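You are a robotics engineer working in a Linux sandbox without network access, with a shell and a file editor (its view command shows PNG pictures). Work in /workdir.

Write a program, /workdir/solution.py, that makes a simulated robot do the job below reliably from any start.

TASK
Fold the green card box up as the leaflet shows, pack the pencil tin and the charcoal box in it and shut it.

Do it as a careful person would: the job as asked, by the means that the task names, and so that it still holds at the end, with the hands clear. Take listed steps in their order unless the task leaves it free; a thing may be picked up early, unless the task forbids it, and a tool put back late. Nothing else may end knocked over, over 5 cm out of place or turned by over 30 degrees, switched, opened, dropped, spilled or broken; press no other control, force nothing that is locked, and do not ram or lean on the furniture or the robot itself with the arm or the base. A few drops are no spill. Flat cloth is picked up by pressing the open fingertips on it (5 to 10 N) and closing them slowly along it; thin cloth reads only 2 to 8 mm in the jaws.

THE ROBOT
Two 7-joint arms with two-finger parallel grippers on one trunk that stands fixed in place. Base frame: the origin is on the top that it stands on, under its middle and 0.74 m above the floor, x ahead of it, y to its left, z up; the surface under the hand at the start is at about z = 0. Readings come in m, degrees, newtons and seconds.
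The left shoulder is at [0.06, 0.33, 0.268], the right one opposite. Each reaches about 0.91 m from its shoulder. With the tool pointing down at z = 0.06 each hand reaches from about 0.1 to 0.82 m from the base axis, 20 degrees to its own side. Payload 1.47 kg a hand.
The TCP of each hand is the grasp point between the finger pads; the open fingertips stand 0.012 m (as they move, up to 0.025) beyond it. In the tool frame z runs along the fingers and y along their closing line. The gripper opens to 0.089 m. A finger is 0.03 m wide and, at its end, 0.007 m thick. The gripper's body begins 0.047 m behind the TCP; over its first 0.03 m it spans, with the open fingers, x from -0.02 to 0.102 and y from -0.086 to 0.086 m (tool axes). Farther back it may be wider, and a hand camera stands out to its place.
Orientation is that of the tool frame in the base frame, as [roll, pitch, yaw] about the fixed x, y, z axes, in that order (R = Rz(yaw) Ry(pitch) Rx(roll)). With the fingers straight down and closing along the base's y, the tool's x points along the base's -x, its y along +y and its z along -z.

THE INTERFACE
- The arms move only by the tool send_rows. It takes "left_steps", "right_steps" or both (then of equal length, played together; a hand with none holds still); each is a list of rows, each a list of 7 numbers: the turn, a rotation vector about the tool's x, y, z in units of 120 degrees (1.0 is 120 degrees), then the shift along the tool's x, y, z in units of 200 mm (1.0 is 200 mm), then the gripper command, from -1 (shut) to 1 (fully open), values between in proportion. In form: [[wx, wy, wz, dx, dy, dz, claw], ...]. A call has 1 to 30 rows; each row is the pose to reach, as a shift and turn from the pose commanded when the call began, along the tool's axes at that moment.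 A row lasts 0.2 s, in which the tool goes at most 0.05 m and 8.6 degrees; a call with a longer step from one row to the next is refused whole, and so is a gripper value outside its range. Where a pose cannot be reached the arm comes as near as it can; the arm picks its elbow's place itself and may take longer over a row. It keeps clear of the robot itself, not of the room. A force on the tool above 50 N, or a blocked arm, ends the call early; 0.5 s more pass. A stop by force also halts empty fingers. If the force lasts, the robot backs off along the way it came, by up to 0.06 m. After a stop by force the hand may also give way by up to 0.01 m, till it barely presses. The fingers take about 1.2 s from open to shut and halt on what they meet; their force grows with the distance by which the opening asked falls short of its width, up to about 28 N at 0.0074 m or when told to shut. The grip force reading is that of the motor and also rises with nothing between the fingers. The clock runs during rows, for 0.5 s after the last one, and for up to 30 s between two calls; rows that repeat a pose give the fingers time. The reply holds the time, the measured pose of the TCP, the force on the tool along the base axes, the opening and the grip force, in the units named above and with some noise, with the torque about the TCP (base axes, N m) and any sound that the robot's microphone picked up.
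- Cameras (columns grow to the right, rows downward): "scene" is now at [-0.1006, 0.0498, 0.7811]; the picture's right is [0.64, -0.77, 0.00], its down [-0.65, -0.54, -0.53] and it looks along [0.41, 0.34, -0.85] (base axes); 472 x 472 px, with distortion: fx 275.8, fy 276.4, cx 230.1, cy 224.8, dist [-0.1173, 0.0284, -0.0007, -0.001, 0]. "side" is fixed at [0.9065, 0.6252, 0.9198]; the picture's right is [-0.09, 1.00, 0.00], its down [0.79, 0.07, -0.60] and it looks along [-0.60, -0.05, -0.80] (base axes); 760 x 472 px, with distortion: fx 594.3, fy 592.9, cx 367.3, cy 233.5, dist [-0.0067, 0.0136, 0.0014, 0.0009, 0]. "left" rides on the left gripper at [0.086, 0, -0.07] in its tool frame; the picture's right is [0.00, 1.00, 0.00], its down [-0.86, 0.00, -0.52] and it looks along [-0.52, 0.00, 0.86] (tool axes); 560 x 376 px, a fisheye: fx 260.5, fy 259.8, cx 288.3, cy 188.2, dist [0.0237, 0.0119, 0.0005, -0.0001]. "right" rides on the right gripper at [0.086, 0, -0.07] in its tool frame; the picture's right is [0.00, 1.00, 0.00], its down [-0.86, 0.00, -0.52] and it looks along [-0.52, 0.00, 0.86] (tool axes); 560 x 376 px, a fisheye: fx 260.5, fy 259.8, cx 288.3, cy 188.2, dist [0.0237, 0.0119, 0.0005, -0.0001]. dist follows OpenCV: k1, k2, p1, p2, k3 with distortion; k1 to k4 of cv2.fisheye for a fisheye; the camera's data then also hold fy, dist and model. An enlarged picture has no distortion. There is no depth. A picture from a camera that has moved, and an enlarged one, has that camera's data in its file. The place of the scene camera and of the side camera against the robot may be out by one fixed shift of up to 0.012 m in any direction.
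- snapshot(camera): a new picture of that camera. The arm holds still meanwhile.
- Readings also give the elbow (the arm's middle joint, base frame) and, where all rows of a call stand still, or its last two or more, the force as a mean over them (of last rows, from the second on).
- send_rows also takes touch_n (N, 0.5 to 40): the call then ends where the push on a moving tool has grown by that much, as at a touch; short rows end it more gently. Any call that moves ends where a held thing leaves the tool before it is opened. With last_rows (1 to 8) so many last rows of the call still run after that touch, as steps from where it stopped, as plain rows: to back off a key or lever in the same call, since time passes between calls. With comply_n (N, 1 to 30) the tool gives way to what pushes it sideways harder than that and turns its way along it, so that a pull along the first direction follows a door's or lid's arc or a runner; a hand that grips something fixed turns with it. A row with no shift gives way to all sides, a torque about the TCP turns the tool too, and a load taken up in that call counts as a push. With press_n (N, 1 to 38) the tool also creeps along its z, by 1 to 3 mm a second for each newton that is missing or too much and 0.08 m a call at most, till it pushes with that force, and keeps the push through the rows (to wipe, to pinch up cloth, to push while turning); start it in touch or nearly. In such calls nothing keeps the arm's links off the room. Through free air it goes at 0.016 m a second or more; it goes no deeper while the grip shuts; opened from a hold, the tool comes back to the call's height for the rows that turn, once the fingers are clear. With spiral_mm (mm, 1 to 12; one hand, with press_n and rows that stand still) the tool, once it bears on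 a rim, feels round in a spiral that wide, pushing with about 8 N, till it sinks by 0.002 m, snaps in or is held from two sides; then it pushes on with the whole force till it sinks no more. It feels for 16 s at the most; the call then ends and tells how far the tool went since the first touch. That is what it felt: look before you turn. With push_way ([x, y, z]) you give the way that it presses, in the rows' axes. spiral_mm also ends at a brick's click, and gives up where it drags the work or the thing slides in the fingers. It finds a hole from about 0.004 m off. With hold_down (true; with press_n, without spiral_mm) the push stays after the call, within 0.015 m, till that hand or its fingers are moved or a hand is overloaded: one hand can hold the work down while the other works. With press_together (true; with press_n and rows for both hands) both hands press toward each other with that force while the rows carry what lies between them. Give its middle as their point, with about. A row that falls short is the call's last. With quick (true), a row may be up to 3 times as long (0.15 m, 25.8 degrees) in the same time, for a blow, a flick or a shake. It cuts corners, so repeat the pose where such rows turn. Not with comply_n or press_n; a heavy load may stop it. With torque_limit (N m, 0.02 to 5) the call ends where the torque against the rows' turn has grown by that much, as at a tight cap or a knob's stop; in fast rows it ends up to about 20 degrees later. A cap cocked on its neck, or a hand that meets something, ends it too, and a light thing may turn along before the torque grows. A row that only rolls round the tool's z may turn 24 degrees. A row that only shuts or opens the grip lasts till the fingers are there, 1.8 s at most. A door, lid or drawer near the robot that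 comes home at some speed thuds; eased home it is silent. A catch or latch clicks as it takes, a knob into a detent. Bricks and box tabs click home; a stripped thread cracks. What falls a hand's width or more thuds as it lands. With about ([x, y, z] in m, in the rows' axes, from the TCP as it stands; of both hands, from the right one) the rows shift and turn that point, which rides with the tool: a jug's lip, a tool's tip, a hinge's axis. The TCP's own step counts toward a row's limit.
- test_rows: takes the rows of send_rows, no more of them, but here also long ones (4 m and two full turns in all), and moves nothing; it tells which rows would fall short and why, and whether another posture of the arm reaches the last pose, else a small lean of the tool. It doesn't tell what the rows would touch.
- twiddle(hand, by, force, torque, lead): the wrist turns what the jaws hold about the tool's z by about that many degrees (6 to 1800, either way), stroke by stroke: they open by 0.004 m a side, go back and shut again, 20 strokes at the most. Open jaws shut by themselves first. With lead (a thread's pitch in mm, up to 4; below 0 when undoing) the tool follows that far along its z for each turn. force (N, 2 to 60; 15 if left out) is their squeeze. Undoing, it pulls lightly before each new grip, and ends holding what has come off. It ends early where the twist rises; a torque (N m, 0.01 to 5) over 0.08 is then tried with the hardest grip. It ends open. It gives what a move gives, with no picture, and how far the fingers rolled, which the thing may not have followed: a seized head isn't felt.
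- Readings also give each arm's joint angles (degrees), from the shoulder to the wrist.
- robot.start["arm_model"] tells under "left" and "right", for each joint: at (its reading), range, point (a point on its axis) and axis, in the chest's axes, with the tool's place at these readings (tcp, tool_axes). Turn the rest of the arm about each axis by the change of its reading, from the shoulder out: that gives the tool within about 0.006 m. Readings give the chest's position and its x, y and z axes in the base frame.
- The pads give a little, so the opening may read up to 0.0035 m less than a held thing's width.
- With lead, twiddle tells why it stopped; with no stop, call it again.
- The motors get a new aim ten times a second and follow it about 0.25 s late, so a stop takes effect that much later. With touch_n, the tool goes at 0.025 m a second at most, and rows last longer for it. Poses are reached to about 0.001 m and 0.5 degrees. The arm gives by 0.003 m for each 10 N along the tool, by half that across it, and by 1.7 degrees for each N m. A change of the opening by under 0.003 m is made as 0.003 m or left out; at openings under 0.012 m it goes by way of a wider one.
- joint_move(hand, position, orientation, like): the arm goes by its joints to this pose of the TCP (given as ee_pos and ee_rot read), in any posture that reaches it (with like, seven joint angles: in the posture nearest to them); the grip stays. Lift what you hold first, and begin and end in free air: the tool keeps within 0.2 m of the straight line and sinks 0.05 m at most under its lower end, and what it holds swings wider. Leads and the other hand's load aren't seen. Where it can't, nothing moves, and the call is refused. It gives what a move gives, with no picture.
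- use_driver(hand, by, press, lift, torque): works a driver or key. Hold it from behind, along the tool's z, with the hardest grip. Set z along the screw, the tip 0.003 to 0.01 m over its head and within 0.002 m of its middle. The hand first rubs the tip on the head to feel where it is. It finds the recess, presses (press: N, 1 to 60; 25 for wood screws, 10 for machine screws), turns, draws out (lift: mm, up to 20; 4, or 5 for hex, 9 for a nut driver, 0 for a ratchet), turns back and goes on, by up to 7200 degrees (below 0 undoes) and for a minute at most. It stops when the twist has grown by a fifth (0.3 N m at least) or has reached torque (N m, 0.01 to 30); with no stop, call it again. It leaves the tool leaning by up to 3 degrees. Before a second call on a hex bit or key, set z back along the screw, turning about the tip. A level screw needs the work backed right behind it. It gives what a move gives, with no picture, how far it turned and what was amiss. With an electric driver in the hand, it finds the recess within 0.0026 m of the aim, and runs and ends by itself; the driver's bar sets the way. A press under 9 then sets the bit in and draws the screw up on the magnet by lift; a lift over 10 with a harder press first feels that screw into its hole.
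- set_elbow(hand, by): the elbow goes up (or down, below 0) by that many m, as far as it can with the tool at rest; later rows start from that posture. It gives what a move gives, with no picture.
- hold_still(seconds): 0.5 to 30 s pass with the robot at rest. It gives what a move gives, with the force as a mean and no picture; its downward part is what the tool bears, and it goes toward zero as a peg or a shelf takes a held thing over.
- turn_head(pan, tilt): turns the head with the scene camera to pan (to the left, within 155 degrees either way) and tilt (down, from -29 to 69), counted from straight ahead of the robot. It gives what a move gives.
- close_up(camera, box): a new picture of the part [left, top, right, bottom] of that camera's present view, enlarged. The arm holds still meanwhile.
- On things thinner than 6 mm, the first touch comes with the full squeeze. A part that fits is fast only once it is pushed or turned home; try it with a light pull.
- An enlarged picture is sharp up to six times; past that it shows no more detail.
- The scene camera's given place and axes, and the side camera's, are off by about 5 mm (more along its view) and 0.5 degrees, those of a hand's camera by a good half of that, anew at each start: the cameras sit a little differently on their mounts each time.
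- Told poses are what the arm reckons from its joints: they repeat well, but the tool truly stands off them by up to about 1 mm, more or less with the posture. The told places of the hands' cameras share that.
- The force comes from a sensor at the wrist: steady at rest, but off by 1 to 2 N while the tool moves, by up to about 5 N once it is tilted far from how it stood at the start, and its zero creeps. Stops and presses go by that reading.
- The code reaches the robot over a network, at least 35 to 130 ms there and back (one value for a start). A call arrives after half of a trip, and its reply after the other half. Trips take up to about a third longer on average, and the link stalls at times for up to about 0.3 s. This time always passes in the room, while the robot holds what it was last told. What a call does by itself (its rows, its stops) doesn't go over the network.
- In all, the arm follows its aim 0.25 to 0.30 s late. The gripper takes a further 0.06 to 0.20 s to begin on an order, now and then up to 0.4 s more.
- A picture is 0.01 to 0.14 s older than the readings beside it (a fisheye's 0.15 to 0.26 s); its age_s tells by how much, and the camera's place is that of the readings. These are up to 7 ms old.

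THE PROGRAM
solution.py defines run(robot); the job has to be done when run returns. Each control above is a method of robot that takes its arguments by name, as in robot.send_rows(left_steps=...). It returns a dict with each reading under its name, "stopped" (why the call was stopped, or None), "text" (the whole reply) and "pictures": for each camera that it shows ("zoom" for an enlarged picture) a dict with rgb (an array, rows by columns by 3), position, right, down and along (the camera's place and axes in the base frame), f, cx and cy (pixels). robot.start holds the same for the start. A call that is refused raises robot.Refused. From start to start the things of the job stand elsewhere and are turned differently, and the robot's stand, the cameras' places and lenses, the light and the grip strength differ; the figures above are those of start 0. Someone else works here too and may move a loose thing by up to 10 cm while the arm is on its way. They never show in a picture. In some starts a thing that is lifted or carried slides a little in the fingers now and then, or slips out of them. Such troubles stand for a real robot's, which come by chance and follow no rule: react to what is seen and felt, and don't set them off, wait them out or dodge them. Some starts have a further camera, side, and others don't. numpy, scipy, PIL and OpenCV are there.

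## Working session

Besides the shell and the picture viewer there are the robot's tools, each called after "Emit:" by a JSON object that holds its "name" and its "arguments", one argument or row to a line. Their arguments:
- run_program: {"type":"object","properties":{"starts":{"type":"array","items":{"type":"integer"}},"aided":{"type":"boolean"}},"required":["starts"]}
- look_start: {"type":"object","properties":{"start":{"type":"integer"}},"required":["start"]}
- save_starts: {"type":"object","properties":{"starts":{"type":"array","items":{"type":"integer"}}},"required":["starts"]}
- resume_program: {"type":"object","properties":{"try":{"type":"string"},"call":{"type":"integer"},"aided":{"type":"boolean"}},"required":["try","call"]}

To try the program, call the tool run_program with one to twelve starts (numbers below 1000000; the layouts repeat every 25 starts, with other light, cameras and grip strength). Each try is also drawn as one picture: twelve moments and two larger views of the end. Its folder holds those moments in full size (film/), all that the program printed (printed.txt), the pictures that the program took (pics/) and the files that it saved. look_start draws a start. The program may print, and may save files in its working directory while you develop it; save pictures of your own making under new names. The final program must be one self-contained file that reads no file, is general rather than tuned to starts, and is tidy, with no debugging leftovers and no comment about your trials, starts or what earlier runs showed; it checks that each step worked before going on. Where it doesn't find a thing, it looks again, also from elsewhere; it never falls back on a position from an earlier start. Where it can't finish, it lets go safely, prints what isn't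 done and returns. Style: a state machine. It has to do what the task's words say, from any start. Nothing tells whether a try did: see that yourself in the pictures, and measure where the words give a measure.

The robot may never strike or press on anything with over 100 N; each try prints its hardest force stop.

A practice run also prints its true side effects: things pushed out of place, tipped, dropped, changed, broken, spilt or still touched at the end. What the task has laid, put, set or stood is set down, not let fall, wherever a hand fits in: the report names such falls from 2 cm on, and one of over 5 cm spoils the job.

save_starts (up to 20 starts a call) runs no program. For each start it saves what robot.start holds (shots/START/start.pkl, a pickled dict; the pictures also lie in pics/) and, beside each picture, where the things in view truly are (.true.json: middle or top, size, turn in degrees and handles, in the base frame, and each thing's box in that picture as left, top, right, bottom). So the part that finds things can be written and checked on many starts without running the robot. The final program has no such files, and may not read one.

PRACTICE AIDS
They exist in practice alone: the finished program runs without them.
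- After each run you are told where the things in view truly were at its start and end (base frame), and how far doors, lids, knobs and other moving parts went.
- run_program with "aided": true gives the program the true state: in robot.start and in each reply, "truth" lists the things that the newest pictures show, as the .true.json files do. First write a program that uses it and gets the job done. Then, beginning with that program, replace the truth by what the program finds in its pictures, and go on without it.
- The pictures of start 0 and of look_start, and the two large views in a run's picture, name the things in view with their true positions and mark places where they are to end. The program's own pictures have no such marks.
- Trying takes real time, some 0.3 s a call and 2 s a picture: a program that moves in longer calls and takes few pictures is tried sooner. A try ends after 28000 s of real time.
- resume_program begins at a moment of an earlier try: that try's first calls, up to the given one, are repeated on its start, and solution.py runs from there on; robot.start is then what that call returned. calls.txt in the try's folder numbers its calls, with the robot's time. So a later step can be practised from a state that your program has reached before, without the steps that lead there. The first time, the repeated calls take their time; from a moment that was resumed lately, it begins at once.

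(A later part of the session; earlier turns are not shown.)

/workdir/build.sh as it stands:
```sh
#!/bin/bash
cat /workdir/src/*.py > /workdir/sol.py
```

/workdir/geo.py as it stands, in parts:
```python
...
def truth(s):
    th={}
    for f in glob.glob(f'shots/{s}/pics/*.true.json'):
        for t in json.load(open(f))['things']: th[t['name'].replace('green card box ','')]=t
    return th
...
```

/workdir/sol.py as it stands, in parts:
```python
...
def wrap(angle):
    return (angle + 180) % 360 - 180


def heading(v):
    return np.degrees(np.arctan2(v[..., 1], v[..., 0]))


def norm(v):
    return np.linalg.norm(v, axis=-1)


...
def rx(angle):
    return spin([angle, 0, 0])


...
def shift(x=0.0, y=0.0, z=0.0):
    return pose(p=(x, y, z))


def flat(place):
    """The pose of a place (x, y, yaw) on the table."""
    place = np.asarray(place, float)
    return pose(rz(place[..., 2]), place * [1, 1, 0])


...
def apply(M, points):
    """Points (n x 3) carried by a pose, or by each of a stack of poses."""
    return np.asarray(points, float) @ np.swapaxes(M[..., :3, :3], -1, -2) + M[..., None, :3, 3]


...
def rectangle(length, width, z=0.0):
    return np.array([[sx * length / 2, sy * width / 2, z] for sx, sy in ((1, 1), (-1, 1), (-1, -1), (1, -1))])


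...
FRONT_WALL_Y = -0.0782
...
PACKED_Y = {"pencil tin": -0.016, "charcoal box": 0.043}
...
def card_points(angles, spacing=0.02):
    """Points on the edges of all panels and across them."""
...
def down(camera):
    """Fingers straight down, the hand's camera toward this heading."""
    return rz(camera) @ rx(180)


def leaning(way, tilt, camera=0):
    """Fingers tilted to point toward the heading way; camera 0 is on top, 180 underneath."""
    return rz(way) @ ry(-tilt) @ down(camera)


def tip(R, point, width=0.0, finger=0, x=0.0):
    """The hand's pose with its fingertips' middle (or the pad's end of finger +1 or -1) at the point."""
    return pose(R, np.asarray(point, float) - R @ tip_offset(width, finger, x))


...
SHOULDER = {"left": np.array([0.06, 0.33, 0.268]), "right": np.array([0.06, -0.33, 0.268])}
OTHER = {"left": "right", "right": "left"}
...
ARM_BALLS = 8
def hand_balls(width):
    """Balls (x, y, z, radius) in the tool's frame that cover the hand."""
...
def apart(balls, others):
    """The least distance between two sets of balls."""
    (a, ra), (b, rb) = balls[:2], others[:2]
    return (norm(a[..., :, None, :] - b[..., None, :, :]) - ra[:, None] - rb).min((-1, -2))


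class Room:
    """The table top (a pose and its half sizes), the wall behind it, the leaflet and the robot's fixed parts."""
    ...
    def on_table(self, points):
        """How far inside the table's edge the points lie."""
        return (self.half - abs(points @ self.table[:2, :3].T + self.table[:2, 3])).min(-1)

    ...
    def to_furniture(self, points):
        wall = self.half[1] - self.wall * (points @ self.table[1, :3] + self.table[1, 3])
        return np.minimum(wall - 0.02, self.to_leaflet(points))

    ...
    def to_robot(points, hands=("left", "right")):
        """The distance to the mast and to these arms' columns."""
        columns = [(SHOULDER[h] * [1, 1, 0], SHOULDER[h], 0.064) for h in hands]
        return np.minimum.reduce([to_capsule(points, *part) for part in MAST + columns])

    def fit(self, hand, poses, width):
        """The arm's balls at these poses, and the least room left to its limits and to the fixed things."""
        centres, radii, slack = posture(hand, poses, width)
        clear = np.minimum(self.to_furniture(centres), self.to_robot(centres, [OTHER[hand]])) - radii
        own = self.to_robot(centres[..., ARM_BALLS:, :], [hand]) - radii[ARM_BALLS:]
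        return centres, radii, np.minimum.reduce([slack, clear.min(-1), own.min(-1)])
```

View /tmp/a.png

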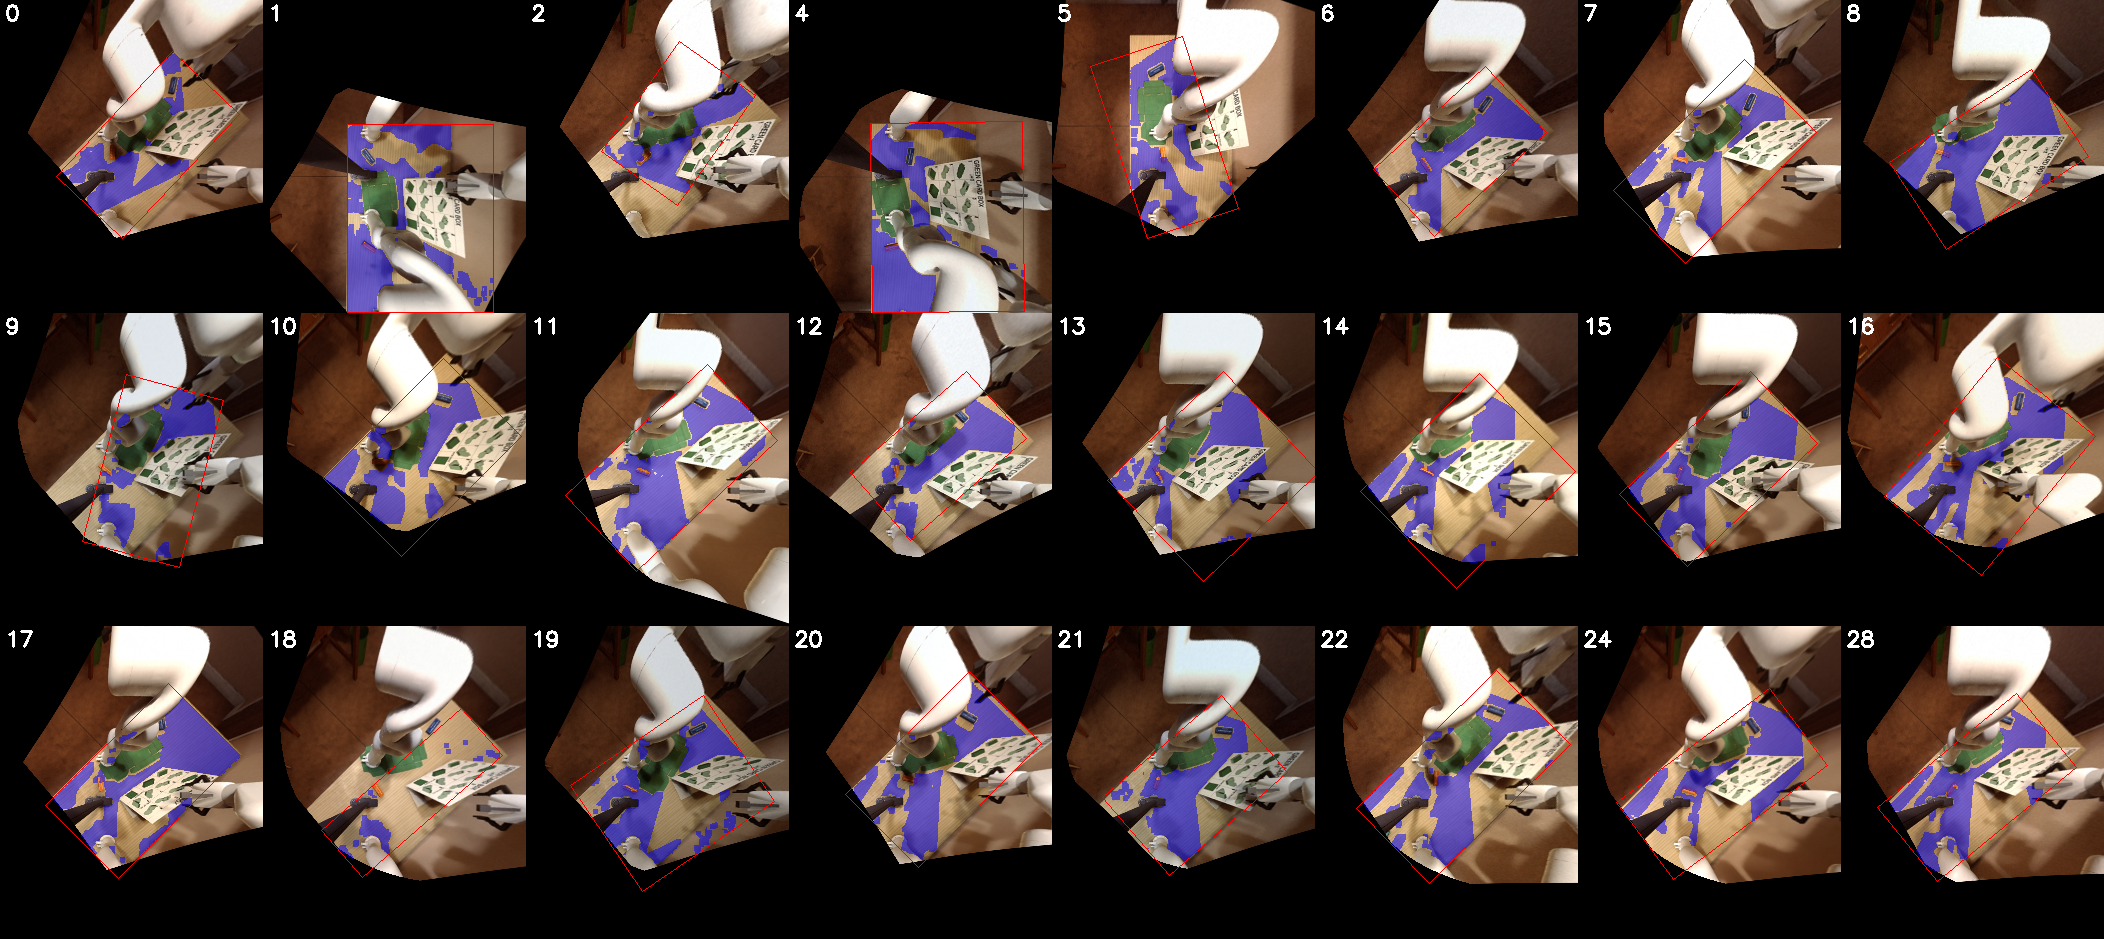

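```bash
cd /workdir && cat > src/30_plan.py <<'E'


# ---------------------------------------------------------------------------------- where to work

FRONT, BACK = "front", "back"
HOLD_TILT = 47
AMPLE = 0.03
SIDES = (("right", 1), ("left", -1))


def need(role, width, options, turn, *points):
    """What a hand must reach, in the box's frame: for each way of turning it, its poses at the points."""
    return role, width, {o: np.array([tip(turn(o), p, width) for p in points]) for o in options}


def holding(role, y, way):
    return need(role, 0, [way + d for d in (0, 8, -8, 16, -16)], lambda o: leaning(o, HOLD_TILT),
                (0, y, 0.012), (0, y, 0.09))


def both_sides(*points):
    return [(s * x, y, z) for _, s in SIDES for x, y, z in points]


def lid_finger(option, tilt):
    return leaning(option[0], tilt, option[1])


LID_FINGER = list(itertools.product((-90, -100, -80, -110, -70), (90, -90)))
SIDES_UP = {f"{side} side": 87 for side, _ in SIDES}
BACK_EARS_IN = {**SIDES_UP, **{f"{side} back ear": 86 for side, _ in SIDES}}
EARS_IN = {**BACK_EARS_IN, **{f"{side} front ear": 86 for side, _ in SIDES}}
TRAY = {**{name: 89 for name in EARS_IN}, "front wall": 89.5, "wall top": 86.5, "inner wall": 93}
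WINGS_UP = {**TRAY, **{f"{side} wing": 92 for side, _ in SIDES}}
FLAP_UP = {**WINGS_UP, "flap": 58}
OPEN = {**FLAP_UP, "back wall": 45, "lid": 17}
SHUT = {**WINGS_UP, "back wall": 89, "lid": 93, "flap": 87}


class Stage:
    """The room that one stage of the job takes: the card's shape, points that must lie on the table,
    and the hands' needs. The first need is that of the hand that stands still."""

    def __init__(self, shapes, firm, needs, reach_y=1.0):
        self.card = np.vstack([card_points(angles, 0.05) for angles in shapes])
        self.worked = self.card[self.card[:, 1] < reach_y]
        self.firm = np.vstack([rectangle(0.16, 0.16), np.reshape(firm, (-1, 3))])
        self.needs = needs


STAGES = {
    "sides": Stage([{}], both_sides((0.15, 0.02, 0)), [
        holding(BACK, 0.058, -90),
        need(FRONT, 0.06, [-90], down, *both_sides((0.118, 0.02, 0), (0.03, -0.035, 0.02)))], 0.14),
    "back ears": Stage([SIDES_UP], both_sides((0.06, 0.27, 0)), [
        holding(BACK, 0.262, -90),
        need(FRONT, 0, [-90, 0, 180], down, *both_sides((0.115, 0.12, 0.01), (0.05, 0.055, 0.01)))], 0.14),
    "front": Stage([BACK_EARS_IN], [(0, -0.205, 0)], [
        holding(BACK, 0.058, -90),
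        need(FRONT, 0, [-90, 0, 180], down, *both_sides((0.115, -0.12, 0.01), (0.05, -0.055, 0.01), (0.11, 0, 0.035))),
        need(FRONT, 0.04, [0, 180], down, (0, -0.176, 0), (0, -0.07, 0.005)),
        need(FRONT, 0.054, [0, 180], lambda o: rx(38) @ down(o), (0, -0.158, 0.068), (0, -0.06, 0.043))], 0.14),
    "wings": Stage([TRAY], both_sides((0.14, 0.235, 0), (0.075, 0.28, 0)), [
        holding(BACK, 0.262, -90),
        need(FRONT, 0.04, [-90], down, *both_sides((0.116, 0.235, 0), (0.035, 0.185, 0.015)))]),
    "flap": Stage([WINGS_UP], [(0, 0.34, 0)], [
        holding(FRONT, 0.18, 90),
        need(BACK, 0.03, [0, 180], lambda o: rx(-10) @ down(o), (0, 0.321, 0), (0, 0.25, 0.035), (0, 0.3, 0.09))]),
    "back wall": Stage([FLAP_UP, OPEN], [], [
        need(FRONT, 0.035, [0, 180], down, (0, FRONT_WALL_Y, 0.03), (0, FRONT_WALL_Y, 0.115)),
        need(BACK, 0, LID_FINGER, lambda o: lid_finger(o, 50), (0, 0.35, 0.015), (0, 0.165, 0.135), (0, 0.085, 0.04))]),
    "pack": Stage([OPEN], [], [
        need(FRONT, 0.06, [0, 180], down, *[(0, y, z) for y in PACKED_Y.values() for z in (0.008, 0.09)])]),
    "shut": Stage([OPEN], [], [
        need(FRONT, 0, [90], lambda o: leaning(o, 18, 180), (0, -0.13, 0.04), (0, -0.08, 0.055)),
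        need(BACK, 0, LID_FINGER, lambda o: lid_finger(o, 45), (0, 0.22, 0.08), (0, 0.08, 0.125), (0, 0.015, 0.06))]),
}


def card_room(room, places, card, firm):
    """How much room the card has at these places, toward the furniture and the table's edge."""
    B = flat(places)
    return np.minimum(room.to_furniture(apply(B, card)).min(-1) - 0.005, room.on_table(apply(B, firm)).min(-1))


def rate(room, hands, stage, places, least=0.0):
    """The room (up to AMPLE) that a stage has at each place, and the best option for each of its needs.
    Places are given up as soon as they have less than least."""
    B = flat(places)
    score = np.minimum.reduce([card_room(room, places, stage.card, stage.firm), np.full(len(places), AMPLE),
                               room.to_robot(apply(B, stage.worked)).min(-1) + 0.005])
    choice = np.zeros((len(places), len(stage.needs)), int)
    steady = np.zeros((len(places), len(hand_balls(0)) + ARM_BALLS, 3))
    for k, (role, width, options) in enumerate(stage.needs):
        live = np.nonzero(score > least)[0]
        best = np.full(len(live), -1.0)
        for j, poses in enumerate(options.values()):
            todo = np.nonzero(best < score[live])[0]
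            rows = live[todo]
            centres, radii, free = room.fit(hands[role], B[rows, None] @ poses, width)
            free = np.minimum(free.min(-1), score[rows])
            if k:
                ok = free > least
                mine, other, n = centres[ok], steady[rows[ok], None], ARM_BALLS + 2
                free[ok] = np.minimum.reduce([free[ok], apart((mine[:, :, :n], radii[:n]), (other, radii)).min(-1),
                                              apart((mine, radii), (other[:, :, :n], radii[:n])).min(-1)])
            better = free > best[todo]
            best[todo[better]], choice[rows[better], k] = free[better], j
            if not k:
                steady[rows[better]] = centres[better, 0]
        score[live] = best
    return score, choice
E
./build.sh && cat > offl.py <<'E'
import sys,glob,time; sys.path.insert(0,'/workdir')
from sol import *
from geo import truth
ALL=sorted(int(p.split('/')[-2]) for p in glob.glob('/workdir/shots/*/start.pkl'))
def pl(t): return np.array([*t['centre'][:2],t['yaw']])
def world(s):
    th=truth(s)
    if s in(1,4): tb=flat((0.29,-0.69,90)); half=(1.1,0.41)
    elif s==5: tb=flat((0.25,0,90)); half=(1.1,0.41)
    else: tb=flat((0.06,0.33,45))@shift(-0.15,-0.322); half=(1.1,0.41)
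    return Room(tb,half,flat(pl(th['leaflet']))),th
def st(p): d=p[:2]-[0.06,0.33]; return f"(s{(d[0]+d[1])*70.7:.0f} t{(d[0]-d[1])*70.7:.0f} {p[2]:.0f})"
E
cat > /tmp/p.py <<'E'
from offl import *
for s in [int(a) for a in sys.argv[1:]] or ALL:
    room,th=world(s); t0=time.time()
    G=np.stack(np.meshgrid(np.arange(-0.1,0.7,0.015),np.arange(-0.6,0.8,0.015),np.arange(0,360,5.),indexing='ij'),-1).reshape(-1,3)
    for F in (('left','right') if s in(1,4,5) else ('left',)):
        hands={FRONT:F,BACK:OTHER[F]}; d=G[:,:2]-SHOULDER[OTHER[F]][:2]
        P=G[(abs(wrap(G[:,2]-90-heading(d)))<60)&(norm(d)<1.05)&(norm(d)>0.3)]
        P=P[card_room(room,P,rectangle(.17,.17),rectangle(.16,.16))>0]
        sc={n:rate(room,hands,g,P,-0.01)[0] for n,g in STAGES.items()}
        line=f'{s} {F[0]} '+' '.join(f'{v.max()*1000:.0f}' for v in sc.values())+' | '
        for grp in (('sides','back ears','front'),('wings','flap'),('back wall','pack','shut'),('pack','shut')):
            v=np.minimum.reduce([sc[n] for n in grp]); i=v.argmax(); line+=f' {v[i]*1000:.0f} n={(v>0).sum()} '+(st(P[i]) if s not in(1,4,5) else str(np.round(P[i],2)))
        print(line,f'{time.time()-t0:.0f}s',flush=True)
E
cp /tmp/p.py p_test.py; (python3 p_test.py 10 13 14 15 17 24 6 7 9 16 28 > /tmp/o1 &  python3 p_test.py 1 4 5 0 2 8 11 12 19 > /tmp/o2; wait); cat /tmp/o1 /tmp/o2
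```

```text
1 l 30 24 19 17 30 27 30 30 |  -3 n=0 [  0.41   0.26 140.  ] 17 n=74 [  0.55   0.27 115.  ] 22 n=134 [  0.45   0.27 135.  ] 30 n=1399 [  0.29   0.23 180.  ] 27s
1 r 19 27 29 6 30 14 30 24 |  -10 n=0 [  0.43   0.27 110.  ] 2 n=7 [  0.47   0.24 110.  ] 11 n=19 [ 0.22 -0.54  0.  ] 14 n=95 [ 0.23 -0.52  5.  ] 60s
4 l 10 9 12 2 30 -2 30 30 |  -10 n=0 [  0.32   0.27 135.  ] -2 n=0 [  0.53   0.3  100.  ] -2 n=0 [  0.32   0.3  150.  ] 30 n=455 [  0.3    0.27 150.  ] 25s
4 r 23 27 28 5 13 13 30 30 |  -8 n=0 [ 0.3  -0.57 30.  ] -9 n=0 [  0.41   0.24 110.  ] 10 n=25 [ 0.23 -0.52  5.  ] 26 n=270 [ 2.4e-01 -5.1e-01  3.5e+02] 59sbash:  4953 Killed                     python3 p_test.py 1 4 5 0 2 8 11 12 19 > /tmp/o2
```

```bash
cd /workdir && ls -la && ls src runs | head -100
```

```text
total 128
drwxr-xr-x  8 agent agent  4096 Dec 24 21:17 .
drwxr-xr-x 22 root  root   4096 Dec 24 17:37 ..
drwxr-xr-x  2 agent agent  4096 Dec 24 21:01 __pycache__
-rwxr-xr-x  1 agent agent    52 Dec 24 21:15 build.sh
-rw-r--r--  1 agent agent   530 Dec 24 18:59 exp_sides.py
-rw-r--r--  1 agent agent  1518 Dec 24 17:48 geo.py
-rw-r--r--  1 agent agent  1846 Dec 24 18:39 kin.py
-rw-r--r--  1 agent agent  7510 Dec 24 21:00 lib.py
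-rw-r--r--  1 agent agent  1632 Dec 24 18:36 maps.py
-rw-r--r--  1 agent agent   760 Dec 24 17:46 mont.py
-rw-r--r--  1 agent agent   600 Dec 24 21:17 offl.py
-rw-r--r--  1 agent agent  1017 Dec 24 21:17 p_test.py
drwxr-xr-x  2 agent agent  4096 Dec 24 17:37 pics
-rwxr-xr-x  1 agent agent   205 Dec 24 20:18 pr.sh
drwxr-xr-x 63 agent agent  4096 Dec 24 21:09 runs
drwxr-xr-x 26 agent agent  4096 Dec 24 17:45 shots
-rw-r--r--  1 agent agent 17547 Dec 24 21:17 sol.py
-rw-r--r--  1 agent agent   480 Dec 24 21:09 solution.py
drwxr-xr-x  2 agent agent  4096 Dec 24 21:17 src
drwxr-xr-x  3 agent agent  4096 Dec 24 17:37 start0
-rw-r--r--  1 agent agent 13823 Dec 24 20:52 steps.py
-rw-r--r--  1 agent agent   523 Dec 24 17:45 tab.py
runs:
003_start7
004_start10
005_start10
006_start10
007_start10
008_start10
009_start10
010_start10
011_start10
012_start10
013_start10
014_start10
015_start10
016_start10
017_start10
018_start10
019_start10
020_start10
021_start10
022_start10
023_start10
024_start10
025_start10
026_start10
027_start10
028_start10
029_start10
030_start10
031_start10
032_start10
033_start10
034_start10
035_start10
036_start10
037_start10
038_start10
039_start10
040_start10
041_start10
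042_start10
043_start10
044_start10
045_start10
046_start10
047_start10
048_start10
049_start10
050_start10
051_start10
052_start10
053_start10
054_start10
055_start10
056_start10
057_start14
057_start4
057_start5
058_start22
059_start22
060_start22
061_start13

src:
10_geometry.py
20_room.py
30_plan.py
```

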